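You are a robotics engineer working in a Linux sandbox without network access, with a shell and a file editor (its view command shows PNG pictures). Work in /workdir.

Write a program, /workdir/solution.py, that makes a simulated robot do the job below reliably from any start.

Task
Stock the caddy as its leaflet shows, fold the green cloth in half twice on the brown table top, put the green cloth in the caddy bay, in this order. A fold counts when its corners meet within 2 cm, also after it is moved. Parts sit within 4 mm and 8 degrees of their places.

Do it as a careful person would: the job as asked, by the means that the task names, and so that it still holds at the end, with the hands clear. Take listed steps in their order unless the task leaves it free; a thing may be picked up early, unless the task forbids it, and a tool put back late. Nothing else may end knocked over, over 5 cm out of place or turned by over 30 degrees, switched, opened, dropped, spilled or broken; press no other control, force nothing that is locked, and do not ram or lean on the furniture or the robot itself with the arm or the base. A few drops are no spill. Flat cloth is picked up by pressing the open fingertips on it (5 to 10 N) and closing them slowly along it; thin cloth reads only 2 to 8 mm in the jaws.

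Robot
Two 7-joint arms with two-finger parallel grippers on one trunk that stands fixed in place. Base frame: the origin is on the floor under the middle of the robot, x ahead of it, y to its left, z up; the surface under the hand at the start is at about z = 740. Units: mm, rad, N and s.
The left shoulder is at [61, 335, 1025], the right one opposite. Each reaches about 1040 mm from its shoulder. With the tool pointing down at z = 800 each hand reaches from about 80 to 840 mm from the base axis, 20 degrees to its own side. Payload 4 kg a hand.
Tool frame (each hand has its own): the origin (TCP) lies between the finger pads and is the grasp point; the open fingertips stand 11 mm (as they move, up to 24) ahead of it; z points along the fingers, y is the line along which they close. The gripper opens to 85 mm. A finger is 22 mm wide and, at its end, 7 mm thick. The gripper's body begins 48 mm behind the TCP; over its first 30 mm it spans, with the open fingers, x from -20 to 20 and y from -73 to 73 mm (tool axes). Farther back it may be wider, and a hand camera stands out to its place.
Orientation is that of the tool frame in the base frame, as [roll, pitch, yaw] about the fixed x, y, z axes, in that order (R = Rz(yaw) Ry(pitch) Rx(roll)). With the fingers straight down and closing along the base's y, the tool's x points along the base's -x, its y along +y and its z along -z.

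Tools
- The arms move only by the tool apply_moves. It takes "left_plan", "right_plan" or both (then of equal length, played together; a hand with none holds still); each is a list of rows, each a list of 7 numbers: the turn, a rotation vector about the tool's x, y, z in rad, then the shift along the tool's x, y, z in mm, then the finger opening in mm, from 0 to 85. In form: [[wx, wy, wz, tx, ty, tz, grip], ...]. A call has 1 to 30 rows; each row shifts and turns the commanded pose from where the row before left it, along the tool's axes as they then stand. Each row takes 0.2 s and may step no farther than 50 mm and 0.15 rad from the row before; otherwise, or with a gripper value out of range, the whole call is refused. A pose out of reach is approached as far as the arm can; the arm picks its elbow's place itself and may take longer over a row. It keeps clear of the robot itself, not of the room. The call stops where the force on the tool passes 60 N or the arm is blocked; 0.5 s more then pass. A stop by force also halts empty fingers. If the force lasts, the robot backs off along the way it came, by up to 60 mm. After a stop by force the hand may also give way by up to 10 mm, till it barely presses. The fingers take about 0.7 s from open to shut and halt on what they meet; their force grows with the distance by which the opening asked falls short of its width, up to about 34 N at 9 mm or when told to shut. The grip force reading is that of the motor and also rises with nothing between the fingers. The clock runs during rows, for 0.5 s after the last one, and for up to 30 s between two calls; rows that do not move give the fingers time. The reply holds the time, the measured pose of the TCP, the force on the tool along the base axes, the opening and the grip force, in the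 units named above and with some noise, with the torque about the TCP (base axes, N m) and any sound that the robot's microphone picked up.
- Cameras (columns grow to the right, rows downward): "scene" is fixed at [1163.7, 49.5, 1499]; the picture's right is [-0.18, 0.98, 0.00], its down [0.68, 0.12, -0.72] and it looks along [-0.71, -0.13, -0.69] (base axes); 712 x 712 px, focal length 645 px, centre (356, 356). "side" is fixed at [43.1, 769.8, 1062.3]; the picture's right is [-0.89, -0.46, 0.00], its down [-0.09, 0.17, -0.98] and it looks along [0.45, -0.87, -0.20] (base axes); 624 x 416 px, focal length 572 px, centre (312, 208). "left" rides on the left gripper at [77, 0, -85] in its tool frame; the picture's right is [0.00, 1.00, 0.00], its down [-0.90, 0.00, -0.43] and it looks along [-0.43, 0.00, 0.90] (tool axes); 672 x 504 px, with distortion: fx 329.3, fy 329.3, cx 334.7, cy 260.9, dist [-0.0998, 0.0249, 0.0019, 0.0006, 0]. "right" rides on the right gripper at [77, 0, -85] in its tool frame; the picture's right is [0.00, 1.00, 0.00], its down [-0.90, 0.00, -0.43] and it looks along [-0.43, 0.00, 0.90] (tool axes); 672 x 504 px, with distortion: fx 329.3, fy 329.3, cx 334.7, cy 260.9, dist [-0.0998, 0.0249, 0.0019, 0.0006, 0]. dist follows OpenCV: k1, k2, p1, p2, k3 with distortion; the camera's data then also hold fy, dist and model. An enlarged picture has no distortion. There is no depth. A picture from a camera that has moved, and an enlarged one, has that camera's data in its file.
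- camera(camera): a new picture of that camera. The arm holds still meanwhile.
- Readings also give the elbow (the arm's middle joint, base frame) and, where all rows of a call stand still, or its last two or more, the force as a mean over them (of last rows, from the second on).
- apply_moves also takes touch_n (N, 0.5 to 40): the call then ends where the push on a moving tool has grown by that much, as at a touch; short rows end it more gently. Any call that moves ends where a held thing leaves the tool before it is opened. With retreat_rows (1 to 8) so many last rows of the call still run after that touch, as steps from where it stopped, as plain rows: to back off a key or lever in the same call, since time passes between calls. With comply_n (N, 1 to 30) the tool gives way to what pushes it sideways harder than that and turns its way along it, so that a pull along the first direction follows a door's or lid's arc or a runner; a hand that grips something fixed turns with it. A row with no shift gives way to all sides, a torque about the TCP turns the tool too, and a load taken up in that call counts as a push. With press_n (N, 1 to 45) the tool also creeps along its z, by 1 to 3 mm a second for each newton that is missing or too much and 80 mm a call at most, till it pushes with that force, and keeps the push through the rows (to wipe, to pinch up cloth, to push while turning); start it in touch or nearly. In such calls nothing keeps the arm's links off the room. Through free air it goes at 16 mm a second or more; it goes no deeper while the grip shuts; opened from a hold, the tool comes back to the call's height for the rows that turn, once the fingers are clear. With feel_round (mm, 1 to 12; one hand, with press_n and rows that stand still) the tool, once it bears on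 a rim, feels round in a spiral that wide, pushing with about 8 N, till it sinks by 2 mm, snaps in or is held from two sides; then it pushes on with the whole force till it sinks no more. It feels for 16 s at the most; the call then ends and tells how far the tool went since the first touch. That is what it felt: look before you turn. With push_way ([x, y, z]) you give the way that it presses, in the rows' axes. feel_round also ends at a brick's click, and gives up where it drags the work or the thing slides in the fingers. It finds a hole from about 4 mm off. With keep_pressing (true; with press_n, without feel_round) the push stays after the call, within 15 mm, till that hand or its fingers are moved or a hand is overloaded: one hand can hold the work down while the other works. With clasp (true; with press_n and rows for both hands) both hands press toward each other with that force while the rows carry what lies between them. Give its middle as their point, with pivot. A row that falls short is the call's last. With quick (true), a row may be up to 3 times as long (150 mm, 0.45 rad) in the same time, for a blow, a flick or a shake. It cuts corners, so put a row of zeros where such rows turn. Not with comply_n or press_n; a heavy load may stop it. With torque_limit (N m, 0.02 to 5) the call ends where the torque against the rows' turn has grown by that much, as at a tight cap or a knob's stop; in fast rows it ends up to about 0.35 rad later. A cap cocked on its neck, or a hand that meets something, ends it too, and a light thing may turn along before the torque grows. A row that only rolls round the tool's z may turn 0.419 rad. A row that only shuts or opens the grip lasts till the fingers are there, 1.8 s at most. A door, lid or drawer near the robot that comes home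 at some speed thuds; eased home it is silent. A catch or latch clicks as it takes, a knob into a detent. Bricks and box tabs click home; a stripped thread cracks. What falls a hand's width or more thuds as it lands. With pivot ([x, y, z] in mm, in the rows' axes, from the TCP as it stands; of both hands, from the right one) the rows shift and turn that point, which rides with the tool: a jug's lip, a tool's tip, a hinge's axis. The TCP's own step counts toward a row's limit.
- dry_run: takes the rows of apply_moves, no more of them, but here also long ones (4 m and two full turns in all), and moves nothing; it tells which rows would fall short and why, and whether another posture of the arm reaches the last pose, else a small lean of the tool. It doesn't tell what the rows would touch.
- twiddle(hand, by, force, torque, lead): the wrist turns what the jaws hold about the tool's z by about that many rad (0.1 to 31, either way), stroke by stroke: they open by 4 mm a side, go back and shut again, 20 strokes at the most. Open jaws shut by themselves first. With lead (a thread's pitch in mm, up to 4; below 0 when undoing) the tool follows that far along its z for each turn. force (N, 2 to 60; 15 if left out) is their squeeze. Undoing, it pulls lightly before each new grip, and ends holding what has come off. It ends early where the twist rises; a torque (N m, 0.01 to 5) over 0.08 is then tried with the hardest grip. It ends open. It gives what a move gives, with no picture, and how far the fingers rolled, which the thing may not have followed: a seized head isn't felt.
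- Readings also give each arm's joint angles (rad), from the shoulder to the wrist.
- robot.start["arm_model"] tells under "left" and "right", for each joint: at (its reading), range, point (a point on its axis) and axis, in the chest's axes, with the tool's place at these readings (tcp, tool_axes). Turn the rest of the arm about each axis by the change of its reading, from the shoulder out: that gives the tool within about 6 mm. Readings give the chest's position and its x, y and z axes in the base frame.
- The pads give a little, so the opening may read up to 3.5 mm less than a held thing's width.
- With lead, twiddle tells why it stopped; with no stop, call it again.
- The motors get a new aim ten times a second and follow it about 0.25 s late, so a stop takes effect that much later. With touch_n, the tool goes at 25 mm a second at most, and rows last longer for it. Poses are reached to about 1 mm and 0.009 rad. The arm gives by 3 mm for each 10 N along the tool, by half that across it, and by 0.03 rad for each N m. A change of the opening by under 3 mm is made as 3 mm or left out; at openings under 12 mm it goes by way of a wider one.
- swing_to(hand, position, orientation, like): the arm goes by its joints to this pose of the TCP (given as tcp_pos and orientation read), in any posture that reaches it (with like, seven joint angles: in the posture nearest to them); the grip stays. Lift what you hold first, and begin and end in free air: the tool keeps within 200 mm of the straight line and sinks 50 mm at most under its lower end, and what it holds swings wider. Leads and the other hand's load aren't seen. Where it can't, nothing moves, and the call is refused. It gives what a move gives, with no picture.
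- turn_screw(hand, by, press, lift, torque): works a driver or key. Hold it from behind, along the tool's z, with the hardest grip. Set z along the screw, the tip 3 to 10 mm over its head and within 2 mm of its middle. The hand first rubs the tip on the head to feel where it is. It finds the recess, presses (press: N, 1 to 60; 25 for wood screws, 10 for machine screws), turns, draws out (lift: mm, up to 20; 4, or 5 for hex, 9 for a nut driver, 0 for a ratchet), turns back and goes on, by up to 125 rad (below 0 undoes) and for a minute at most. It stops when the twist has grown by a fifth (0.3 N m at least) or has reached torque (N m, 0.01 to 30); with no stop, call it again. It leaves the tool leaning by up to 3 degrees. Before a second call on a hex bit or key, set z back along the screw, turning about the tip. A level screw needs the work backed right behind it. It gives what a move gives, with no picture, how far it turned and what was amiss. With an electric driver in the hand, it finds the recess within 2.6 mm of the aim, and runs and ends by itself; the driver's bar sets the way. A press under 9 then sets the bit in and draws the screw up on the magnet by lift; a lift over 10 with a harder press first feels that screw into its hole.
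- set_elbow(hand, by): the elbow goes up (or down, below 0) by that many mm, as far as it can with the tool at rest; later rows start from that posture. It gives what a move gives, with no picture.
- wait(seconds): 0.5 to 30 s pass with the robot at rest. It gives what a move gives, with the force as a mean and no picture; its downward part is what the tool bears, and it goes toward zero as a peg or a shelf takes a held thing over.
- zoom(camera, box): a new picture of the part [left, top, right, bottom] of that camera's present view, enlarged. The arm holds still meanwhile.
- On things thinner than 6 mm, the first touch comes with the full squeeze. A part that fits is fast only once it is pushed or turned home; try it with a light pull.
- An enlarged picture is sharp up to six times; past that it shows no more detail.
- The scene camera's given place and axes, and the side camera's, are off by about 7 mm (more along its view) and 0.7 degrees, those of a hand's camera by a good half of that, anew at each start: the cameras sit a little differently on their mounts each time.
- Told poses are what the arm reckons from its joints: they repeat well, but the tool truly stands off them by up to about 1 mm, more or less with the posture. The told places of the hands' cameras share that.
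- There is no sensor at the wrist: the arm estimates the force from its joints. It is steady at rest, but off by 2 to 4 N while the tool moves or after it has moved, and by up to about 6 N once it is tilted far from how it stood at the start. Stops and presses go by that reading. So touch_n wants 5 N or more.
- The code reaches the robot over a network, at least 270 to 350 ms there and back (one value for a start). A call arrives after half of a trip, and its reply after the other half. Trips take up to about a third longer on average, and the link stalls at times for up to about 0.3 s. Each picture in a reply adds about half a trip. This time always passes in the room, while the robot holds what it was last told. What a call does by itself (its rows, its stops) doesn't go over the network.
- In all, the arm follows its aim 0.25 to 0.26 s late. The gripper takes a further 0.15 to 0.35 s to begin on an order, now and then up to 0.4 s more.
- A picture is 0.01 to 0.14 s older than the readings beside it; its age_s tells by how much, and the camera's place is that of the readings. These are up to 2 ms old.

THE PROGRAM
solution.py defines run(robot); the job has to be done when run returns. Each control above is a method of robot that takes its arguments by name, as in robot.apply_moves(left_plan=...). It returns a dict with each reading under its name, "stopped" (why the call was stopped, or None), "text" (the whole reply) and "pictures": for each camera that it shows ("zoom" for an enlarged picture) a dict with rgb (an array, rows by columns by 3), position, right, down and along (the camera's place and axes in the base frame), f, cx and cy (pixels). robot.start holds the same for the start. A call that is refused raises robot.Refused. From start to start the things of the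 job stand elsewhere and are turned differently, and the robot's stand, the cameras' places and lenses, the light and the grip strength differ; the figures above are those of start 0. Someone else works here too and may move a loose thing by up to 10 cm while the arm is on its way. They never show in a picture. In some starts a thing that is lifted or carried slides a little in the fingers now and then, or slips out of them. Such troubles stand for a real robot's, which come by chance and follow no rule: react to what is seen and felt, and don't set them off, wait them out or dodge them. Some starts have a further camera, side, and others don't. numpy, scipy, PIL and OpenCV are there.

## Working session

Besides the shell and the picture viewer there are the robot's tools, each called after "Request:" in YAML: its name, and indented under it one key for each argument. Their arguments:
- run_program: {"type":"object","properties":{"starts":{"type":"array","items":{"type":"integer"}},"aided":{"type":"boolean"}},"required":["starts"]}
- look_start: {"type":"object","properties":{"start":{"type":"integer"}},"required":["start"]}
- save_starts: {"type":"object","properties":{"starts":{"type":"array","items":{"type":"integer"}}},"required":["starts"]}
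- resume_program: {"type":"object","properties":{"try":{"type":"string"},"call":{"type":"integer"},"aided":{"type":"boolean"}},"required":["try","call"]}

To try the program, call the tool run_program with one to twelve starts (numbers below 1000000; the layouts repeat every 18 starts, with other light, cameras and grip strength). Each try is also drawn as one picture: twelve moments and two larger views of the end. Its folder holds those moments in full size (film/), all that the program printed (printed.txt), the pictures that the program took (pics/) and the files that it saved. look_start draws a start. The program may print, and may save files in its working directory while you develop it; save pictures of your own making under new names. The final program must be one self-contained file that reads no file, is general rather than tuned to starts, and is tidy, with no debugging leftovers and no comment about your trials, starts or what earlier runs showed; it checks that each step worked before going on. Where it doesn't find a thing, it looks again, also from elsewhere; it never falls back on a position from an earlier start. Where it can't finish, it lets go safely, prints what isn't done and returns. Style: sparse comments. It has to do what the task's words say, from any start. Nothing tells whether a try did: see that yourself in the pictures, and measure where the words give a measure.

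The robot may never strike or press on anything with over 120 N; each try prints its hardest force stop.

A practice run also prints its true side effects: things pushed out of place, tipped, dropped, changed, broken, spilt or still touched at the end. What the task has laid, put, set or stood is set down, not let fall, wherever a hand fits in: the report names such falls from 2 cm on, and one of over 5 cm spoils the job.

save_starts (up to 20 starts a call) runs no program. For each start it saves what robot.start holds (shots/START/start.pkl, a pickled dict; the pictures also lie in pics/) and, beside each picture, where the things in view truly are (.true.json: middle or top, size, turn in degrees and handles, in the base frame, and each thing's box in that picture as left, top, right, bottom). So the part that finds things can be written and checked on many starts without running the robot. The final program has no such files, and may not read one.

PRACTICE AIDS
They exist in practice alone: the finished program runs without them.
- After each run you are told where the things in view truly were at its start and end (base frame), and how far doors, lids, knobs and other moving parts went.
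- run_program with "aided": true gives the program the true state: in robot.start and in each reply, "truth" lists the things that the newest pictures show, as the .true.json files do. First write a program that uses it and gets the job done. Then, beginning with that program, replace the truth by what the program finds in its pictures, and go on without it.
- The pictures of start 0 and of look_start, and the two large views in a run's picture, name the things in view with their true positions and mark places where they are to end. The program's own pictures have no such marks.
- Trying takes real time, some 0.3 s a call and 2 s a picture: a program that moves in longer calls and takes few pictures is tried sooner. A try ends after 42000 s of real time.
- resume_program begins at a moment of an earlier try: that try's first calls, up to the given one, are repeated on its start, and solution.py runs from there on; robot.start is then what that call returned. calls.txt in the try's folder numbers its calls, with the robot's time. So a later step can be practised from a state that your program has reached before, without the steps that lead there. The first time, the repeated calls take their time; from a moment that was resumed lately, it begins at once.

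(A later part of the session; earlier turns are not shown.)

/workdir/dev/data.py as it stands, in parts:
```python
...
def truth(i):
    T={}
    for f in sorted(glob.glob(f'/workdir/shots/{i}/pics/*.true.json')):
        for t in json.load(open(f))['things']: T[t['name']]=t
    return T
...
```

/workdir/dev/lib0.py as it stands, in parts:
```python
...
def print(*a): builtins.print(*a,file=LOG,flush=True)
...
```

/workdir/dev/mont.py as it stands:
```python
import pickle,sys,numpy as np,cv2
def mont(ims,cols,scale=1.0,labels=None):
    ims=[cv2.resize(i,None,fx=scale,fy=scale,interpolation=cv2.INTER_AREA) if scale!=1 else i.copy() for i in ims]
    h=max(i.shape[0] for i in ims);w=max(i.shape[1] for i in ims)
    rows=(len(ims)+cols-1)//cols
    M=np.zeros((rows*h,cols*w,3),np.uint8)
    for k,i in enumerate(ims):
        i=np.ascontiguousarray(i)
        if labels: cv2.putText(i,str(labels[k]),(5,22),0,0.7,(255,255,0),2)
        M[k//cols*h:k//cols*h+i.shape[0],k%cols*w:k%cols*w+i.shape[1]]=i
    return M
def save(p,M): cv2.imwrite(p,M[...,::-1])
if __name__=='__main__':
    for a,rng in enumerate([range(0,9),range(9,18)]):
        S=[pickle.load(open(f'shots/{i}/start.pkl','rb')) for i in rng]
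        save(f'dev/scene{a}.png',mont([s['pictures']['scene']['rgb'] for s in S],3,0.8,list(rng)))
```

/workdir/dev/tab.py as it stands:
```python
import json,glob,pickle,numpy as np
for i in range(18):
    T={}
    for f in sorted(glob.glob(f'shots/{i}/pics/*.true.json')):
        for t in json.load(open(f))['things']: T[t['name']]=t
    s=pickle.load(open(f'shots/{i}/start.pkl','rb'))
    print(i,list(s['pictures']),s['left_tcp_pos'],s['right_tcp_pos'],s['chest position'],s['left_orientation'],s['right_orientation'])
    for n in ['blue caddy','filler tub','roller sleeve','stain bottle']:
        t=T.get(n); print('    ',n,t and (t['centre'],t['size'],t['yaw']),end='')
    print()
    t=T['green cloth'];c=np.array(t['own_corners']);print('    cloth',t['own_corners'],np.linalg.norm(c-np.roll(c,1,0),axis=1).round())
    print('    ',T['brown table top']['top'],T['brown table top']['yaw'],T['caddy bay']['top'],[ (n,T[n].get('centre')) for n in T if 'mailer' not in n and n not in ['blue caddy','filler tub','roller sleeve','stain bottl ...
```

```bash
cd /workdir; cat src/e_arm.py src/f_stock.py
```

```text
# ---------------------------------------------------------------- the arms

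DOWN = np.diag([-1.0, 1.0, -1.0])
LEVEL = np.zeros(3)


def attitude(yaw, lean=LEVEL):
    """Tool axes: fingers down, turned by yaw, then tipped so that the hand's body leans along `lean` (rad)."""
    return rotation(np.cross(Z, lean)) @ rotation(yaw * Z) @ DOWN


def yaw_and_lean(axes):
    flat = at(-axes[:, 2], 0)
    lean = flat / max(np.linalg.norm(flat), 1e-9) * np.arctan2(np.linalg.norm(flat), -axes[2, 2])
    return angle_of((rotation(-np.cross(Z, lean)) @ axes @ DOWN)[:, 0]), lean


class Arm:
    """One arm. A pose is [x, y, z, yaw, lean (3), grip]; waypoints are dicts that change some of it."""
    WRIST, REACH = 310.0, 716.0

    def __init__(self, rig, name):
        self.rig, self.name = rig, name
        self.model = rig.robot.start['arm_model'][name]
        self.chest = np.array(rig.reading['chest position'], float)
        self.shoulder = self.joints(self.model['at'])[2][1] + self.chest
        self.mount = np.zeros(6)
        self.grip = 85.0

    def read(self, key):
        return np.array(self.rig.reading[f'{self.name}_{key}'], float)

    @property
    def position(self):
        return self.read('tcp_pos')

    @property
    def axes(self):
        return Rotation.from_euler('xyz', self.read('orientation')).as_matrix()

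    @property
    def width(self):
        return float(self.read('grip_width'))

    def to_wrist(self, position, lean=LEVEL):
        return position - self.WRIST * attitude(0, lean)[:, 2] - self.shoulder

    def roll(self, position, yaw, lean=LEVEL):
        """The yaw counted from the arm's own plane. The last joint cannot pass 0."""
        return (yaw - angle_of(self.to_wrist(position, lean))) % (2 * np.pi)

    def reaches(self, position, yaw, lean=LEVEL):
        return (np.linalg.norm(self.to_wrist(position, lean)) < self.REACH
                and 0.5 < self.roll(position, yaw, lean) < 2 * np.pi - 0.5)

    def pulled_in(self, position, lean=LEVEL):
        """The nearest place at this height that is well within reach."""
        wrist = self.to_wrist(position, lean)
        room = np.sqrt((self.REACH - 10) ** 2 - wrist[2] ** 2)
        return position - unit(at(wrist, 0)) * max(0, np.hypot(*wrist[:2]) - room)

    def pose(self):
        yaw, lean = yaw_and_lean(self.axes)
        return self.changed(np.r_[self.position, yaw, lean, self.grip], {})

    def changed(self, pose, waypoint):
        yaw, lean, grip = waypoint.get('yaw', pose[3]), waypoint.get('lean', pose[4:7]), waypoint.get('grip', pose[7])
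        position = np.array(waypoint.get('to', pose[:3]), float) + waypoint.get('by', 0)
        if 'tip' in waypoint:
            position = waypoint['tip'] - attitude(yaw, lean)[:, 2] * tip_reach(grip)
        position[2] = waypoint.get('z', position[2])
        return np.r_[position, angle_of(self.to_wrist(position, lean)) + self.roll(position, yaw, lean), lean, grip]

    def go(self, *waypoints, **options):
        return self.rig.go({self: waypoints}, **options)

    def joints(self, angles):
        """Tool place and axes, and the joints' points and axes, from the chest."""
        turn, shift, points, axes = np.eye(3), np.zeros(3), [], []
        for point, axis, change in zip(self.model['point'], self.model['axis'], np.subtract(angles, self.model['at'])):
            point, axis = np.array(point), unit(np.array(axis))
            points.append(turn @ point + shift)
            axes.append(turn @ axis)
            step = rotation(axis * change)
            shift, turn = turn @ (point - step @ point) + shift, turn @ step
        return (turn @ self.model['tcp'] + shift, turn @ np.array(self.model['tool_axes']).T,
                np.array(points), np.array(axes))

    def swing(self, position, yaw):
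        """Goes to a pose with the elbow straight up, the posture that `roll` and `reaches` reckon with."""
        goal = attitude(yaw)
        angles = np.array([np.sign(self.model['axis'][0][2]) * angle_of(self.to_wrist(position)), 0.7, 0, 1.4, 0, 1, 0])
        for _ in range(80):
            tcp, tool, points, axes = self.joints(angles)
            miss = np.r_[(position - self.chest - tcp) / 300, Rotation.from_matrix(goal @ tool.T).as_rotvec()]
            jacobian = np.r_[np.cross(axes, tcp - points).T / 300, axes.T] * [1, 1, 0, 1, 1, 1, 1]
            step = jacobian.T @ np.linalg.solve(jacobian @ jacobian.T + 1e-3 * np.eye(6), miss)
            angles += step / max(1, abs(step).max() / 0.4)
        self.rig.call('swing_to', hand=self.name, position=position.tolist(), like=wrap(angles).tolist(),
                      orientation=Rotation.from_matrix(goal).as_euler('xyz').tolist())

    def look(self):
        picture = self.rig.robot.camera(camera=self.name)['pictures'][self.name]
        keep(self, picture)  #dev
        return View(picture, self.mount, self.width)

    def vantage(self, target, yaw, height):
        """Where the TCP goes for the camera to see the target from that high, clear of the fingers."""
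        return self.pulled_in(at(target, TABLE + height - 85) + heading(yaw) * (77 - 0.22 * height))


class Rig:
    def __init__(self, robot):
        self.robot, self.reading = robot, robot.start
        self.left, self.right = Arm(self, 'left'), Arm(self, 'right')

    def call(self, control, **arguments):
        try:
            self.reading = getattr(self.robot, control)(**arguments)
        except self.robot.Refused as refusal:
            raise Failed(f'{control} was refused: {refusal}') from None
        if self.reading['stopped']: note('STOP', self.reading['stopped'])  #dev
        return self.reading['stopped']

    def play(self, plans, **options):
        for arm, rows in plans.items():
            arm.grip = rows[-1][6]
        return self.call('apply_moves', **{f'{arm.name}_plan': np.array(rows, float).tolist()
                                           for arm, rows in plans.items()}, **options)

    def go(self, paths, step=45, turn=0.14, rest=0, **options):
        """Moves the arms together through their waypoints. With touch_n, tells whether a touch ended it."""
        poses = {arm: [arm.pose()] for arm in paths}
        for waypoints in zip(*paths.values()):
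            legs = {arm: (poses[arm][-1], arm.changed(poses[arm][-1], w)) for arm, w in zip(paths, waypoints)}
            count = int(max(max(np.linalg.norm((b - a)[:3]) / step, np.linalg.norm((b - a)[3:7]) / turn)
                            for a, b in legs.values())) + 1
            for arm, (a, b) in legs.items():
                poses[arm] += [np.r_[p[:7], b[7]] for p in np.linspace(a, b, count + 1)[1:]]
        rows = {}
        for arm, path in poses.items():
            path += path[-1:] * rest
            frames = [attitude(p[3], p[4:7]) for p in path]
            rows[arm] = [[*Rotation.from_matrix(f.T @ g).as_rotvec(), *f.T @ (q - p)[:3], q[7]]
                         for p, q, f, g in zip(path, path[1:], frames, frames[1:])]
        for first in range(0, len(path) - 1, 30):
            stopped = self.play({arm: rows[arm][first:first + 30] for arm in rows}, **options)
            if stopped and 'touch_n' in options:
                return True
            if stopped:
                raise Failed(f'a move was stopped: {stopped}')
            for arm, path in poses.items():
                goal = path[min(first + 30, len(path) - 1)]
                turned = Rotation.from_matrix(arm.axes.T @ attitude(goal[3], goal[4:7])).magnitude()
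                if np.linalg.norm(arm.position - goal[:3]) > 15 or turned > 0.1:
                    note('SHORT', goal, self.reading['text'])  #dev
                    raise Failed(f'the {arm.name} hand fell short of a pose')
        return False


# ---------------------------------------------------------------- stocking

def hand_points(grip):
    """Points on the outside of the fingers, the gripper and its camera, in the tool frame."""
    tip, half = tip_reach(grip), grip / 2
    points = [(x * wide, y * side, z) for x in (-1, 0, 1) for y in (-1, 1) for wide, side, z in (
        (11, half + 8, tip), (11, half + 11, tip - 18), (12, half + 16, tip - 35), (16, half + 27, tip - 48),
        (20, 63 + grip / 8, -52), (20, 63 + grip / 8, -80), (20, 30, -48))]
    points += [(*p[:2], z) for p in 45 * ring(12) for z in (-80, -120)]
    points += [(x, y, -72) for x in (45, 65, 95) for y in (-46, -23, 0, 23, 46)]
    return np.array(points, float)


def clearance(points, posts):
    """Least distance of the points from upright cylinders (place, radius, top)."""
    return min([np.maximum(np.hypot(*(points[:, :2] - place[:2]).T) - radius, points[:, 2] - top).min()
                for place, radius, top in posts] + [99.0])


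class Stocking:
    def __init__(self, rig, caddy, parts):
        self.rig, self.arm, self.caddy, self.parts = rig, rig.right, caddy, parts

    def posts(self, but):
        """What stands on the table and on the caddy."""
        posts = [(self.caddy.point(*Caddy.PEG, 0), 8, 807)]
        for part in self.parts:
            if part is not but and part.foot is not None:
                top = part.foot + part.axis * part.height
                posts += [(p, part.radius, top[2] + part.radius * (1 - part.axis[2])) for p in (part.foot, top)]
        return posts

    def room(self, part, position, yaw, lean, grip):
        """How much room the hand has in this pose."""
        points = position + hand_points(grip) @ attitude(yaw, lean).T
        own = abs(self.caddy.own(points))
        caddy = np.maximum((own[:, :2] - Caddy.HALF).max(1), points[:, 2] - Caddy.RIM + 16)
        return min(clearance(points, self.posts(part)), caddy.min())

    def grasp_pose(self, part):
        """The pose with most room round a standing part; the hand leans only as far as the reach asks."""
        opening, options = 2 * part.radius + 18, []
        for yaw in np.arange(0, 2 * np.pi, np.pi / 12):
            for tilt in (0, 0.15, -0.15, 0.3, -0.3, 0.45, -0.45, 0.6, -0.6):
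                lean = tilt * heading(yaw)
                position = part.foot + Z * (part.hold + tip_reach(2 * part.radius) * np.cos(tilt) + 11 * abs(tilt))
                if self.arm.reaches(position + 60 * Z, yaw, lean):
                    room = self.room(part, position, yaw, lean, opening)
                    # The leaflet may stand right behind a far part, leaning back.
                    points = position + hand_points(opening) @ attitude(yaw, lean).T
                    behind = max(part.foot[0] + part.radius + 8, self.caddy.centre[0] + Caddy.HALF[0])
                    room = min(room, (behind + 0.4 * (points[:, 2] - TABLE) - points[:, 0]).min())
                    turn = abs(self.arm.roll(position, yaw, lean) - np.pi)
                    options.append((min(room, 22) - 25 * abs(tilt) - turn, position, yaw, tilt))
        if not options:
            raise Failed(f'the {part.name} is out of reach')
        return max(options, key=lambda o: o[0])[1:]

    def seat_yaw(self, part, tilt, above):
        """The yaw with most room at the seat, where the TCP will be `above` the part's foot."""
        position, options = self.caddy.point(*part.seat) + above * Z, []
        for yaw in self.caddy.pose[2] + np.arange(0, 2 * np.pi, np.pi / 8):
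            lean = tilt * heading(yaw)
            if self.arm.reaches(position + 80 * Z, yaw, lean):
                room = self.room(part, position, yaw, lean, 2 * part.radius + 14)
                inward = -heading(yaw) @ unit(self.caddy.centre - at(position, 0))
                options.append((min(room, 18) + 3 * inward - abs(self.arm.roll(position, yaw, lean) - np.pi), yaw))
        if not options:
            raise Failed(f'the seat of the {part.name} is out of reach')
        return max(options)[1]

    def travel(self, position, yaw, lean, grip):
        """Goes there with the empty hand, over everything on the table."""
        arm, height = self.arm, max(position[2], 895)
        arm.go(dict(z=max(arm.position[2], height)) if arm.position[2] < 895 else {},
               dict(to=arm.pulled_in(at(position, height), lean), yaw=yaw, lean=lean, grip=grip), dict(to=position))

    def measure(self, view, part, foot):
        """Sharpens the place of a standing part."""
        foot, _, agree = fit_part(view, part, lambda x: (foot + at(x, 0), Z), np.array([9.0, 9.0]))
        return foot if agree > 0.5 else None

    def pick(self, part):
        arm = self.arm
        for _ in range(4):
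            position, yaw, tilt = self.grasp_pose(part)
            lean, opening = tilt * heading(yaw), 2 * part.radius + 18
            self.travel(position + Z * (part.height - part.hold + 18), yaw, lean, opening)
            view = arm.look()
            foot = self.measure(view, part, part.foot)
            told(self.rig, part, foot, 'hover')  #dev
            if foot is not None and dist(foot, part.foot) < 6:
                break
            self.find(part)
        else:
            raise Failed(f'the {part.name} was not found')
        position, part.foot = position + foot - part.foot, foot
        if arm.go(dict(to=position + Z * (part.height - part.hold + 8)), dict(to=position), touch_n=12):
            raise Failed(f'the hand met something on its way to the {part.name}')
        arm.go(dict(grip=2 * part.radius - 12), rest=2)
        note('grip', part.name, arm.width, arm.read('finger_force'), 'tilt', tilt, 'yaw', round(yaw, 2), arm.position - position)  #dev
        if abs(arm.width - 2 * part.radius + 1) > 6:
            raise Failed(f'the {part.name} is not in the jaws')
        return tilt

    def in_hand(self, view, part, held):
        """Foot and axis of the held part in the tool frame, as the picture shows them."""
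        origin, tool = self.arm.position, self.arm.axes

        def placing(x):
            turn = rotation(x[3] * Y)
            return origin + tool @ (turn @ held[0] + x[:3]), tool @ turn @ held[1]

        foot, axis, agree = fit_part(view, part, placing, np.array([4, 0.5, 4, 0.05]))
        note('  in hand', (foot - origin) @ tool - held[0], 100 * (axis @ tool - held[1]), round(agree, 2), self.arm.width)  #dev
        told(self.rig, part, foot, 'held')  #dev
        return ((foot - origin) @ tool, axis @ tool) if agree > 0.4 else None

    def carry(self, part, held, foot, yaw, lean):
        """Takes the held part to that place, as low as what stands between allows."""
        arm = self.arm
        start = arm.pose()
        end = arm.changed(start, dict(to=foot - attitude(yaw, lean) @ held[0], yaw=yaw, lean=lean))
        points = np.r_[hand_points(2 * part.radius), held[0] + part.radius * ring(12), [held[0]]]
        way = np.concatenate([at(p, end[2]) + points @ attitude(p[3], p[4:7]).T for p in np.linspace(start, end, 40)])
        rise = next((r for r in range(0, 90, 10) if clearance(way + r * Z, self.posts(part)) > 9), 90)
        arm.go(dict(z=end[2] + rise), dict(to=end[:3] + rise * Z, yaw=yaw, lean=lean), dict(to=end[:3]), step=35)

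    def put(self, part, tilt):
        arm = self.arm
        held = ((part.foot - arm.position) @ arm.axes, Z @ arm.axes)
        self.in_hand(arm.look(), part, held)  #dev
        yaw = self.seat_yaw(part, tilt, arm.position[2] - part.foot[2])
        lean = tilt * heading(yaw)
        entry = 807 if part.seat[2] == Caddy.BLOCK else Caddy.BLOCK
        self.carry(part, held, self.caddy.point(*part.seat[:2], max(entry + 12, 782)), yaw, lean)
        view = arm.look()
        self.in_hand(view, part, held)
        caddy = fit_caddy(self.caddy, [view], (5, 3, 2))
        note('  caddy', caddy and caddy.point(*part.seat) - self.caddy.point(*part.seat), 'yaw', round(yaw, 2))  #dev
        self.caddy = caddy or self.caddy
        seat = self.caddy.point(*part.seat)
        goal = seat - arm.axes @ held[0]
        arm.go(dict(to=goal + Z * (entry + 5 - seat[2])))
        note('  above', arm.position - goal)  #dev
        touched = arm.go(dict(to=goal + Z * (entry + 3 - seat[2])), dict(to=goal), touch_n=8, step=4)
        note('  down', touched, arm.position - goal, arm.read('contact_force'))  #dev
        if touched and arm.position[2] - goal[2] > 5:
            arm.look()  #dev
            self.rig.play({arm: [[0] * 6 + [arm.grip]] * 3}, press_n=10, feel_round=3, push_way=(-Z @ arm.axes).tolist())
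            note('  felt', arm.position - goal, self.rig.reading['text'][:200])  #dev
        arm.go(dict(grip=2 * part.radius + 12))
        arm.go(dict(by=Z * (part.height - part.hold + 25)))
        foot, _, agree = fit_part(arm.look(), part, lambda x: (seat + x, Z), np.full(3, 5.0))
        note('  seated', foot - seat, round(agree, 2))  #dev
        told(self.rig, part, foot, 'seated')  #dev
        part.foot = seat

    def find(self, part):  #dev
        part.foot = at(TRUTH(self.rig)[part.name]['centre'], TABLE)  #dev
```

```bash
cd /workdir; cat dev/shim.py dev/x1.py dev/build.sh dev/data.py dev/lg.py dev/pm2.py
```

```text
# ---- dev shim
import builtins, time, pickle
np.set_printoptions(precision=1, suppress=True, linewidth=200)
LOG = open('log.txt', 'w'); T0 = time.time(); KEPT = []; _TR = {}
def note(*a): builtins.print(*a, file=LOG, flush=True)
def TRUTH(rig):
    for t in rig.reading.get('truth') or []: _TR[t['name']] = t
    return _TR
def keep(arm, picture):
    KEPT.append(dict(hand=arm.name, pic={k: v for k, v in picture.items() if k != 'rgb'}, mount=arm.mount.copy(), width=arm.width,
                     pos=arm.position, axes=arm.axes, time=arm.rig.reading['time_s'], truth={k: v for k, v in TRUTH(arm.rig).items() if 'mailer' not in k}))
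    pickle.dump(KEPT, open('kept.pkl', 'wb'))
def told(rig, part, foot, tag):
    t = TRUTH(rig).get(part.name)
    if t: note('  ', tag, part.name[:6], 'pic', len(KEPT) - 1, 'err', None if foot is None else foot + Z * part.height / 2 - t['centre'], 'tilt', t.get('tilt'), 't', rig.reading['time_s'])
LAY={0: [440, 133, 1047], 1: [513, 178, 1006], 2: [452, 84, 1089], 3: [518, 167, 1016], 4: [451, 91, 1085], 5: [507, 197, 997], 6: [376, 18, 991], 7: [498, 218, 982], 8: [450, 91, 1073], 9: [456, 56, 983], 10: [453, 77, 1071], 11: [376, -6, 1084], 12: [534, 100, 1018], 13: [375, 29, 1032], 14: [512, 181, 1012], 15: [432, 159, 1090], 16: [453, 82, 1039], 17: [376, 10, 1022]}
def layout(robot):
    p=np.array(robot.start['left_tcp_pos']); return min(LAY,key=lambda k:np.linalg.norm(p-LAY[k]))
def true_corners(rig): return np.array(TRUTH(rig)['green cloth']['own_corners'])
def gaps(rig, tag):
    if 'green cloth' not in TRUTH(rig): return note(tag, 't', rig.reading['time_s'])
    C = true_corners(rig); t = TRUTH(rig)['green cloth']
    note(tag, C.astype(int).tolist(), np.array([np.linalg.norm(C[i]-C[j]) for i, j in [(0,1),(3,2),(0,3),(1,2),(0,2),(1,3)]]).round().astype(int), t['top_z'], t['lies_open'], 't', rig.reading['time_s'], 'wall', round(time.time()-T0))
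def peek(rig, P, half=170, cam='scene'):
    pic = rig.robot.start['pictures'].get(cam)
    if pic is None: return
    v = View(pic); u = v.project(P); k = half * v.focal[0] / v.local(P)[2]; H, W = pic['rgb'].shape[:2]
    box = [int(max(0, u[0]-k)), int(max(0, u[1]-k)), int(min(W, u[0]+k)), int(min(H, u[1]+k))]
    if box[2] - box[0] > 20 and box[3] - box[1] > 20: rig.robot.zoom(camera=cam, box=box)
def pinch(rig, arms, opening, force=7, fixed=None, step=6, tilt=0):
    rig.play({a: [[0] * 6 + [opening]] * 3 for a in arms}, press_n=force)
    widths = [*np.linspace(opening, 12, int((opening - 12) / step) + 2), 0]
    plans = {}
    for arm in arms:
        side = 0 if fixed is None else arm.axes[:, 1] @ fixed
        plans[arm] = [[0, 0, 0, 0, side * (a - b) / 2, tip_reach(a) - tip_reach(b) - 0.01, b] for a, b in zip(widths, widths[1:])] + [[0] * 7] * 3
    rig.play(plans, press_n=force)
    for a in arms: note('pinch', a.name, 't', rig.reading['time_s'], a.position, 'F', a.read('contact_force'), 'w', a.width, a.read('finger_force'))

def fold1(rig):
    L, R = rig.left, rig.right
    C = true_corners(rig); g0 = 45
    Mr, Ml = (C[0] + C[1]) / 2, (C[3] + C[2]) / 2; u = unit(Ml - Mr); a = angle_of(u) - np.pi / 2
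    P = {L: Ml - 35 * u, R: Mr + 35 * u}; yaw = {L: 1.5 * np.pi, R: 0.5 * np.pi}
    rig.go({h: [dict(to=at(P[h], 900), yaw=yaw[h] + a, lean=LEVEL, grip=g0), dict(z=766)] for h in P})
    pinch(rig, [L, R], g0)
    M = at(C.mean(0), 0); w = dist(P[L], P[R]) / 2; e = M - 55 * X
    rig.go({h: [dict(z=764 + 160)] for h in P}, step=25)
    W = [(215, 150, 0), (170, 128, 0), (135, 112, 0), (66, 52, .12), (0, 3, .25)]
    for part in (W[:3], W[3:]):
        rig.go({h: [dict(to=at(e + x * X + s * w * Y, 764 + z), yaw=yaw[h], lean=-t * X) for x, z, t in part] for h, s in ((L, 1), (R, -1))}, step=20)
        if len(part) == 3: peek(rig, at(e + 135 * X, 790), 230, 'side')
    rig.go({h: [dict(grip=25)] for h in P})
    rig.go({h: [dict(by=-12 * X + 35 * Z), dict(by=100 * Z, lean=LEVEL)] for h in P}, step=35)
    gaps(rig, 'fold1')

# inset, outer gap, lean at pinch, force, step, end lean
VAR = {0: (45, 20, -.04, 7, 6, .6), 4: (45, 20, -.10, 7, 6, .6), 8: (45, 20, -.10, 14, 4, .6), 12: (45, 14, -.04, 14, 4, .6),
       2: (55, 20, -.10, 7, 6, .6), 6: (55, 14, -.04, 14, 4, .6), 9: (55, -8, 0, 8, 5, .6), 11: (45, -8, 0, 8, 5, .6),
       14: (50, 5, -.02, 10, 5, .6), 16: (40, 5, -.02, 10, 5, .6), 1: (45, 20, -.18, 10, 5, .6), 3: (45, 14, -.07, 10, 5, .6)}

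def run(robot):
    rig = Rig(robot); L, R = rig.left, rig.right; TRUTH(rig)
    note('VAR', *VAR[layout(robot)])
    caddy = spot_caddy([View(robot.start['pictures']['right'], grip=85)])
    cloth = true_corners(rig).mean(0)
    L.swing(L.vantage(cloth, 1.5 * np.pi, 400), 1.5 * np.pi); L.look()
    first = 1.5 * np.pi if R.read('joint angles')[6] > 0 else 0.5 * np.pi
    for yaw in (np.pi, 0.5 * np.pi):
        L.go(dict(to=L.vantage(cloth, yaw, 400), yaw=yaw)); L.look()
    L.go(dict(to=[380, 480, 1020], yaw=1.5 * np.pi))
    views = []
    for yaw in (first, np.pi, 2 * np.pi - first):
        p = R.vantage(caddy.centre + Y * (60 if yaw > 4 else 90 if yaw > 2 else 130), yaw, 400)
        R.go(dict(to=p, yaw=yaw)) if views else R.swing(p, yaw)
        views.append(R.look())
    note('q', R.read('joint angles'), L.read('joint angles'), 't', rig.reading['time_s'])
    caddy = fit_caddy(caddy, views, (14, 8, 4, 3), R.mount)
    t = TRUTH(rig)['blue caddy']; note('caddy', caddy.pose[:2] - t['centre'][:2], np.degrees(wrap(caddy.pose[2])) - t['yaw'] - 90, R.mount * [1, 1, 1, 57, 57, 57])
    parts = leaflet_parts(); job = Stocking(rig, caddy, parts)
    for p in parts: job.find(p)
    for p in parts:
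        try:
            job.put(p, job.pick(p))
        except Failed as e:
            note('ERR', e); R.look(); R.go(dict(grip=70)); R.go(dict(z=900)); R.look()
    caddy = job.caddy
    note('stocked t', rig.reading['time_s'], 'wall', round(time.time() - T0))
    R.go(dict(z=950), dict(to=R.vantage(at(cloth, 0) - 200 * Y, np.pi / 2, 330), yaw=np.pi / 2, lean=LEVEL, grip=85)); R.look()
    fold1(rig)
    C = true_corners(rig); u, n = Y, X; M = at(C.mean(0), 0); M[0] = C[:, 0].max() - 1
    rig.go({R: [dict(to=[450, -330, 980], yaw=np.pi)], L: [dict(to=L.vantage(M - 70 * X, np.pi, 300), yaw=np.pi, grip=85)]}); L.look()
    inset, over, l0, F, step, rt = VAR[layout(robot)]
    g = inset + over; Ln = 182 - inset; G = M - 62 * n - Ln * u
    L.go(dict(to=at(G - g / 2 * u, 860), grip=g)); L.look()
    L.go(dict(tip=at(G - g / 2 * u, 747 + abs(l0) * g / 2), lean=l0 * u))
    pinch(rig, [L], g, F, u, step); gaps(rig, 'pinched'); L.look()
    W = [(-.9, .2 * Ln, -.05), (-.55, .6 * Ln, 0), (-.15, .86 * Ln, 0), (.15, .86 * Ln, rt * .4), (.6, .55 * Ln, rt * .8), (.92, .2 * Ln, rt), (1, 8 + 10 * rt, rt)]
    L.go(*[dict(tip=at(G + (1 + s) * Ln * u, 743 + z), lean=t * u) for s, z, t in W], step=20); gaps(rig, 'down')
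    L.look()
    L.go(dict(grip=20))
    L.go(dict(by=35 * u + 25 * rt * Z), dict(by=10 * u + 100 * Z), step=15); gaps(rig, 'fold2')
    c = M - 76 * n + 91 * u
    L.go(dict(to=L.vantage(c, np.pi, 220), lean=LEVEL, grip=85)); L.look()
    rig.go({L: [dict(to=[400, 520, 1000])], R: [dict(to=at(M - 76 * n, 900), yaw=np.pi, grip=55)]})
    v = R.look(); cells = grid(c - 160, c + 160, 1, 745); m = cv2.morphologyEx(v.sample(cells, v.tone('green')), cv2.MORPH_CLOSE, np.ones((13, 13)))
    Q = cells[m > .5]; mid = np.median(Q[Q[:, 1] < M[1] + 40, 0]); edge = np.percentile(Q[abs(Q[:, 0] - mid) < 15, 1], 0.5)
    inset, g = 38, 55; G = np.array([mid, edge + inset, 0])
    R.go(dict(tip=at(G - g / 2 * Y, 790)), dict(tip=at(G - g / 2 * Y, 751), lean=-0.08 * Y))
    pinch(rig, [R], g, 7, Y); gaps(rig, 'regrasp'); R.look()
    d = caddy.axes[:, 1] * -np.sign(caddy.axes[1, 1]); bay = caddy.bay; yaw = angle_of(d) - np.pi / 2
    S = lambda s, z, t: dict(tip=at(bay + s * d, z), lean=t * d, yaw=yaw)
    R.go(dict(tip=at(G - 15 * Y, 765), lean=.2 * d), S(-190, 790, .5), S(-130, 800, .5), step=20); gaps(rig, 'atwall')
    peek(rig, at(bay - 150 * d, 760))
    R.go(S(-60, 798, .5), S(0, 785, .4), step=20); gaps(rig, 'over')
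    peek(rig, at(bay - 80 * d, 760))
    R.go(S(40, 772, .3), S(66, 762, .2), step=15); gaps(rig, 'laid')
    peek(rig, at(bay, 760))
    R.go(dict(grip=22))
    R.go(dict(by=45 * Z + 8 * d), dict(to=R.vantage(bay, yaw, 260), lean=LEVEL), step=35); gaps(rig, 'bay')
    R.go(dict(grip=85)); R.look()
#!/bin/bash
# build.sh exp.py : dev build
cd /workdir; cat src/[a-y]_*.py dev/shim.py "$@" > solution.py; python3 -m pyflakes solution.py 2>/dev/null | head; python3 -c "compile(open('solution.py').read(),'s','exec')"
import json,glob,pickle,numpy as np,cv2,sys,os
np.set_printoptions(precision=2,suppress=True,linewidth=200)
sys.path.insert(0,'/workdir/dev')
from mont import mont,save
def src(*names):
    g={}
    for f in sorted(glob.glob('/workdir/src/[a-y]_*.py')):
        if not names or os.path.basename(f)[0] in names: exec(compile(open(f).read(),f,'exec'),g)
    return g
def truth(i):
    T={}
    for f in sorted(glob.glob(f'/workdir/shots/{i}/pics/*.true.json')):
        for t in json.load(open(f))['things']: T[t['name']]=t
    return T
def start(i): return pickle.load(open(f'/workdir/shots/{i}/start.pkl','rb'))
def load(f):
    j=json.load(open(f[:-4]+'.json')); p={k:(np.array(v) if isinstance(v,list) else v) for k,v in j.items()}
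    p['rgb']=cv2.imread(f)[...,::-1].copy(); return p
def kept(run):
    K=pickle.load(open(f'/workdir/runs/{run}/kept.pkl','rb'))
    F=[f for f in sorted(glob.glob(f'/workdir/runs/{run}/pics/*.png')) if '/000_' not in f and (f.endswith('left.png') or f.endswith('right.png'))]
    for k,f in zip(K,F): k['pic']['rgb']=cv2.imread(f)[...,::-1].copy(); k['file']=f
    return K[:len(F)]
import sys,glob,re,ast,numpy as np
# compact log view: corner 0 absolute, the others relative to it when close; max gap
tags=sys.argv[2].split(',') if len(sys.argv)>2 else None
for r in sorted(glob.glob(f'runs/{sys.argv[1]}*'),key=lambda s:int(s.split('start')[1])):
    if len(sys.argv)>3 and r.split('start')[1] not in sys.argv[3].split(','): continue
    L=open(r+'/log.txt').read().splitlines()
    print('==',r.split('start')[1],*[l[4:] for l in L if l.startswith('VAR')],'w:',*[l.split(' w ')[1].split()[0] for l in L if l.startswith('pinch ')])
    for l in L:
        m=re.match(r'(\w+) (\[\[.*\]\]) \[(.*?)\] (\S+) (\S+)',l)
        if m and (not tags or m[1] in tags):
            C=np.array(ast.literal_eval(m[2])); G=list(map(int,m[3].split()))
            if m[1]=='fold1': print('  fold1',*(C[1]-C[0])[:2],'/',*(C[2]-C[3])[:2]); continue
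            z=C[:,2].min(); C[:,2]-=z; C[:,:2]-=np.median(C[:,:2],0).astype(int)
            print('  ',m[1],' '.join(','.join(map(str,c if c[2]>6 else c[:2])) for c in C),'| max',max(G))
        elif l.startswith(('STOP','  off','ERR')): print('  ',l[:70])
import sys,glob,os
sys.path.insert(0,os.path.dirname(__file__))
from mont import *
# pm2.py runprefix scale idx,idx,... [starts]: one row per run
idx=[int(x) for x in sys.argv[3].split(',')]
runs=sorted(glob.glob(f'runs/{sys.argv[1]}*'))
if len(sys.argv)>4: runs=[r for r in runs if r.split('start')[1] in sys.argv[4].split(',')]
I=[];L=[]
for run in runs:
    F=[f for f in sorted(glob.glob(run+'/pics/*.png')) if '/000_' not in f]
    for i in idx:
        if -len(F)<=i<len(F):
            im=cv2.imread(F[i])[...,::-1]; im=cv2.resize(im,None,fx=504/im.shape[0],fy=504/im.shape[0],interpolation=cv2.INTER_AREA)[:,:672]
            if im.shape[1]>560: k=(im.shape[1]-560)//2; im=im[:,k:k+560]
            I.append(im); L.append(run.split('start')[1]+':'+os.path.basename(F[i])[:5])
        else: I.append(np.zeros((10,10,3),np.uint8)); L.append('')
save('dev/a.png',mont(I,len(idx),float(sys.argv[2]),L))
```

```bash
cd /workdir; python3 dev/lg.py 012 fold1,down,fold2,regrasp,atwall,over,laid,bay 20,24,29 2>/dev/null; python3 - <<'E'
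import sys; sys.path.insert(0,'dev')
from data import *
T=truth(20)
for k,v in T.items(): print(k,{a:b for a,b in v.items() if a not in('name','box')})
E
python3 dev/tab.py 2>/dev/null | head -40
```

```text
== 20 45 20 -0.04 7 6 0.6 w: 2.5 2.9 6.5 10.4
   STOP stopped in row 5 (right hand): the force on the tool changed by a
   STOP stopped in row 3 (right hand): it sank and bears again, or is hel
  fold1 2 10 / -1 8
   down -2,-27,16 -6,-27,17 2,36 3,28 | max 66
   fold2 -1,-2,15 -2,3,7 2,6 3,-3 | max 16
   regrasp 0,-2,14 -4,3,7 0,5 2,-3 | max 15
   atwall 12,-24,17 -4,1,7 0,7 0,-1 | max 37
   over 18,-20,37 -2,-2,8 0,7 0,1 | max 49
   laid 20,-33,12 -2,-3,7 0,5,12 0,2 | max 43
   bay 20,-33,12 -2,-3,7 0,5,12 0,2 | max 43
== 24 55 14 -0.04 14 4 0.6 w: 2.4 2.9 4.8 8.4
   STOP stopped in row 4 (right hand): the force on the tool changed by a
  fold1 0 10 / -2 8
   down -3,-25 -9,-30,24 3,35 4,26 | max 70
   fold2 0,-28,18 -7,7,8 1,4 2,-4 | max 37
   regrasp 0,-25,18 -6,8,8 1,4 1,-4 | max 35
   atwall 3,-22,19 -5,5,8 0,4 0,-4 | max 32
   over 5,-4,20 -4,5 1,1 -1,-1 | max 21
   laid 7,-17,17 -3,1,9 2,2 -1,-1 | max 25
   bay 7,-17,18 -3,1,10 1,2 -1,-1 | max 26
== 29 45 14 -0.04 14 4 0.6 w: 1.9 2.3 6.5 8.7
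   STOP stopped in row 4 (right hand): the force on the tool changed by a
   STOP stopped in row 3 (right hand): it sank and bears again, or is hel
  fold1 0 9 / -1 8
   down -3,-29,17 -5,-25,18 4,34 4,26 | max 65
   fold2 -1,-4,16 -6,4,8 1,5 1,-3 | max 18
   regrasp 0,-3,16 -6,3,7 1,3 1,-5 | max 16
   atwall 8,-13,17 -4,2,7 0,6 0,-2 | max 26
   over 13,-8,36 -1,-2,11 1,7 -1,1 | max 41
   laid 14,-20,17 -1,-3 1,9 0,2 | max 35
   bay 14,-20,17 -1,-3 1,9 0,2 | max 35
blue caddy {'centre': [559.0, -338.0, 773.0], 'size': [200.0, 325.0, 67.0], 'yaw': 87.0, 'tilt': 0, 'foot_top_z': [740.0, 807.0]}
filler tub {'centre': [486.0, -115.0, 761.0], 'size': [49.0, 49.0, 42.0], 'yaw': -24.0, 'tilt': 0, 'foot_top_z': [740.0, 782.0]}
roller sleeve {'centre': [725.0, -142.0, 778.0], 'size': [35.0, 33.0, 76.0], 'yaw': 81.0, 'tilt': 0, 'foot_top_z': [740.0, 816.0]}
stain bottle {'centre': [561.0, -146.0, 773.0], 'size': [29.0, 29.0, 66.0], 'yaw': -150.0, 'tilt': 0, 'foot_top_z': [740.0, 806.0]}
green cloth {'centre': [531.0, 128.0, 741.0], 'corners': [[332.0, -22.0, 741.0], [630.0, -87.0, 741.0], [716.0, 267.0, 741.0], [418.0, 332.0, 741.0]], 'top_z': 743.0, 'own_corners': [[332.0, -22.0, 741.0], [630.0, -87.0, 741.0], [716.0, 267.0, 741.0], [418.0, 332.0, 741.0]], 'lies_open': 1.0}
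brown table top {'top': [680.0, 225.0, 740.0], 'size': [1330.0, 680.0], 'yaw': -90.0}
caddy bay {'top': [524.0, -336.0, 746.0], 'size': [188.0, 243.0], 'yaw': 87.0}
white mailer right inner wall {'centre': [490.0, 387.0, 741.0], 'handles': [[490.0, 366.0, 741.0]], 'moves': 'turns', 'axis': [-1.0, 0.0, 0.0], 'pivot': [490.0, 416.0, 741.0], 'now': 0.0, 'shut_open': [90.0, 0.0]}
white mailer right wall top {'centre': [490.0, 419.0, 741.0], 'moves': 'turns', 'axis': [-1.0, 0.0, 0.0], 'pivot': [490.0, 423.0, 741.0], 'now': 0.0, 'shut_open': [90.0, 0.0]}
leaflet {'centre': [874.0, -209.0, 873.0], 'size': [420.0, 193.0, 265.0], 'yaw': -86.0, 'tilt': 0, 'foot_top_z': [740.0, 1005.0]}
0 ['scene', 'right', 'left', 'side'] [440.1, 132.9, 1047.4] [520.9, -349.9, 1010.4] [0.0, 0.2, 1024.8] [-3.141, 0.0, 3.142] [3.142, 0.002, -3.141]
     blue caddy ([570.0, -308.0, 773.0], [200.0, 325.0, 67.0], -90.0)     filler tub ([717.0, -26.0, 761.0], [49.0, 49.0, 42.0], 116.0)     roller sleeve ([703.0, -115.0, 778.0], [35.0, 33.0, 76.0], -26.0)     stain bottle ([401.0, -156.0, 773.0], [29.0, 29.0, 66.0], 150.0)
    cloth [[386.0, -67.0, 741.0], [691.0, -67.0, 741.0], [699.0, 298.0, 741.0], [394.0, 298.0, 741.0]] [365. 305. 365. 305.]
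     [680.0, 225.0, 740.0] -90.0 [605.0, -308.0, 746.0] []
1 ['scene', 'right', 'left', 'side'] [513.4, 178.3, 1006.1] [435.7, -146.8, 1084.2] [-0.2, -0.1, 1024.7] [3.141, 0.0, -3.142] [-3.141, 0.0, 3.14]
     blue caddy ([617.0, -214.0, 773.0], [200.0, 325.0, 67.0], -86.0)     filler tub ([536.0, -36.0, 761.0], [49.0, 49.0, 42.0], -29.0)     roller sleeve ([692.0, -16.0, 778.0], [35.0, 33.0, 76.0], 94.0)     stain bottle ([608.0, -17.0, 773.0], [29.0, 29.0, 66.0], 150.0)
    cloth [[555.0, 15.0, 741.0], [810.0, 69.0, 741.0], [796.0, 417.0, 742.0], [495.0, 374.0, 741.0]] [364. 261. 348. 304.]
     [780.0, 325.0, 740.0] -90.0 [652.0, -211.0, 746.0] []
2 ['scene', 'right', 'left', 'side'] [451.7, 83.9, 1089.0] [506.3, -384.5, 1058.3] [0.2, -0.0, 1025.0] [-3.14, 0.0, 3.141] [-3.142, 0.001, -3.142]
     blue caddy ([559.0, -338.0, 773.0], [200.0, 325.0, 67.0], 87.0)     filler tub ([486.0, -115.0, 761.0], [49.0, 49.0, 42.0], -24.0)     roller sleeve ([725.0, -141.0, 778.0], [35.0, 33.0, 76.0], 81.0)     stain bottle ([561.0, -146.0, 773.0], [29.0, 29.0, 66.0], -150.0)
    cloth [[332.0, -22.0, 741.0], [630.0, -87.0, 741.0], [716.0, 267.0, 741.0], [418.0, 332.0, 741.0]] [364. 305. 364. 305.]
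     [680.0, 225.0, 740.0] -90.0 [524.0, -336.0, 746.0] []
3 ['scene', 'right', 'left', 'side'] [518.2, 166.7, 1015.7] [576.1, -394.7, 998.7] [0.0, 0.1, 1024.8] [-3.14, 0.002, -3.136] [-3.141, 0.0, -3.141]
     blue caddy ([586.0, -272.0, 773.0], [200.0, 325.0, 67.0], 98.0)     filler tub ([480.0, -79.0, 761.0], [49.0, 49.0, 42.0], -69.0)     roller sleeve ([788.0, -63.0, 778.0], [35.0, 33.0, 76.0], -115.0)     stain bottle ([580.0, -102.0, 773.0], [29.0, 29.0, 66.0], 115.0)
    cloth [[400.0, -44.0, 741.0], [705.0, -30.0, 741.0], [697.0, 334.0, 741.0], [393.0, 321.0, 741.0]] [365. 305. 364. 304.]
     [730.0, 275.0, 740.0] -90.0 [551.0, -276.0, 746.0] []
4 ['scene', 'right', 'left', 'side'] [450.7, 90.9, 1085.2] [453.5, -433.4, 1060.1] [-0.0, -0.1, 1024.8] [3.14, 0.0, -3.141] [-3.14, 0.002, -3.14]
     blue caddy ([513.0, -364.0, 773.0], [200.0, 325.0, 67.0], -91.0)     filler tub ([706.0, -125.0, 761.0], [49.0, 49.0, 42.0], 80.0)     roller sleeve ([653.0, -205.0, 778.0], [35.0, 33.0, 76.0], -27.0)     stain bottle ([496.0, -170.0, 773.0], [29.0, 29.0, 66.0], 81.0)
    cloth [[415.0, -83.0, 741.0], [719.0, -98.0, 741.0], [746.0, 266.0, 741.0], [441.0, 281.0, 741.0]] [365. 304. 365. 305.]
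     [680.0, 175.0, 740.0] -90.0 [548.0, -364.0, 746.0] []
5 ['scene', 'right', 'left', 'side'] [506.7, 197.1, 997.4] [485.0, -245.1, 1073.8] [0.0, -0.0, 1024.8] [3.141, 0.004, -3.141] [-3.141, 0.0, -3.142]
     blue caddy ([610.0, -221.0, 773.0], [200.0, 325.0, 67.0], -94.0)     filler tub ([632.0, -48.0, 761.0], [49.0, 49.0, 42.0], -83.0)     roller sleeve ([514.0, -35.0, 778.0], [35.0, 33.0, 76.0], -174.0)     stain bottle ([711.0, -20.0, 773.0], [29.0, 29.0, 66.0], -94.0)
    cloth [[412.0, 51.0, 741.0], [717.0, 53.0, 741.0], [723.0, 418.0, 741.0], [418.0, 415.0, 741.0]] [364. 305. 365. 305.]
     [730.0, 325.0, 740.0] -90.0 [645.0, -223.0, 746.0] [('leaflet', [905.0, 70.0, 873.0])]
6 ['scene', 'right', 'left', 'side'] [375.8, 17.7, 991.0] [500.3, -379.3, 989.4] [0.1, 0.1, 1024.8] [-3.141, 0.0, 3.14] [-3.14, 0.002, -3.141]
     blue caddy ([521.0, -358.0, 773.0], [200.0, 325.0, 67.0], -84.0)     filler tub ([379.0, -185.0, 761.0], [49.0, 49.0, 42.0], -3.0)     roller sleeve ([668.0, -193.0, 778.0], [35.0, 33.0, 76.0], 33.0)     stain bottle ([540.0, -196.0, 773.0], [29.0, 29.0, 66.0], -97.0)
    cloth [[371.0, -101.0, 741.0], [676.0, -91.0, 741.0], [672.0, 273.0, 741.0], [368.0, 263.0, 741.0]] [364. 305. 364. 304.]
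     [680.0, 175.0, 740.0] -90.0 [556.0, -354.0, 746.0] []
7 ['scene', 'right', 'left', 'side'] [497.6, 218.4, 982.2] [496.2, -221.1, 1035.0] [-0.1, -0.0, 1024.9] [-3.142, 0.002, -3.14] [3.14, 0.0, -3.14]
     blue caddy ([538.0, -224.0, 773.0], [200.0, 325.0, 67.0], -89.0)     filler tub ([614.0, -35.0, 761.0], [49.0, 49.0, 42.0], -85.0)     roller sleeve ([734.0, -25.0, 778.0], [35.0, 33.0, 76.0], 23.0)     stain bottle ([514.0, -86.0, 773.0], [29.0, 29.0, 66.0], -84.0)
    cloth [[389.0, 3.0, 741.0], [694.0, 13.0, 741.0], [690.0, 377.0, 741.0], [386.0, 368.0, 741.0]] [365. 305. 364. 304.]
     [680.0, 325.0, 740.0] -90.0 [573.0, -223.0, 746.0] [('leaflet', [873.0, 107.0, 873.0])]
8 ['scene', 'right', 'left', 'side'] [450.5, 91.1, 1072.9] [508.1, -367.2, 1019.1] [-0.1, 0.1, 1024.8] [-3.141, -0.002, -3.14] [3.142, -0.001, -3.141]
     blue caddy ([556.0, -333.0, 773.0], [200.0, 325.0, 67.0], -90.0)     filler tub ([455.0, -171.0, 761.0], [49.0, 49.0, 42.0], -71.0)     roller sleeve ([569.0, -161.0, 778.0], [35.0, 33.0, 76.0], -18.0)     stain bottle ([690.0, -115.0, 773.0], [29.0, 29.0, 66.0], -45.0)
    cloth [[397.0, -77.0, 741.0], [700.0, -40.0, 741.0], [664.0, 323.0, 741.0], [361.0, 286.0, 741.0]] [365. 305. 365. 305.]
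     [680.0, 225.0, 740.0] -90.0 [591.0, -334.0, 746.0] []
9 ['scene', 'right', 'left', 'side'] [456.5, 55.9, 982.8] [441.3, -317.7, 1054.5] [-0.1, -0.2, 1024.8] [3.141, 0.0, -3.14] [-3.141, 0.0, 3.142]
     blue caddy ([604.0, -321.0, 773.0], [200.0, 325.0, 67.0], -92.0)     filler tub ([782.0, -122.0, 761.0], [49.0, 49.0, 42.0], 38.0)     roller sleeve ([479.0, -118.0, 778.0], [35.0, 33.0, 76.0], 3.0)     stain bottle ([594.0, -117.0, 773.0], [29.0, 29.0, 66.0], 131.0)
    cloth [[485.0, -100.0, 741.0], [780.0, -24.0, 741.0], [697.0, 331.0, 741.0], [402.0, 255.0, 741.0]] [365. 305. 365. 305.]
     [730.0, 225.0, 740.0] -90.0 [639.0, -322.0, 746.0] []
```

```bash
cd /workdir; python3 dev/pm2.py 012 0.62 -9,-7,-6,-4,-3,-1 20,24,29; ls runs/012_start20/pics/*.png | tail -12
```

```text
runs/012_start20/pics/077_zoom.png
runs/012_start20/pics/084_left.png
runs/012_start20/pics/086_left.png
runs/012_start20/pics/091_left.png
runs/012_start20/pics/093_left.png
runs/012_start20/pics/098_left.png
runs/012_start20/pics/100_right.png
runs/012_start20/pics/105_right.png
runs/012_start20/pics/108_zoom.png
runs/012_start20/pics/110_zoom.png
runs/012_start20/pics/112_zoom.png
runs/012_start20/pics/117_right.png
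```

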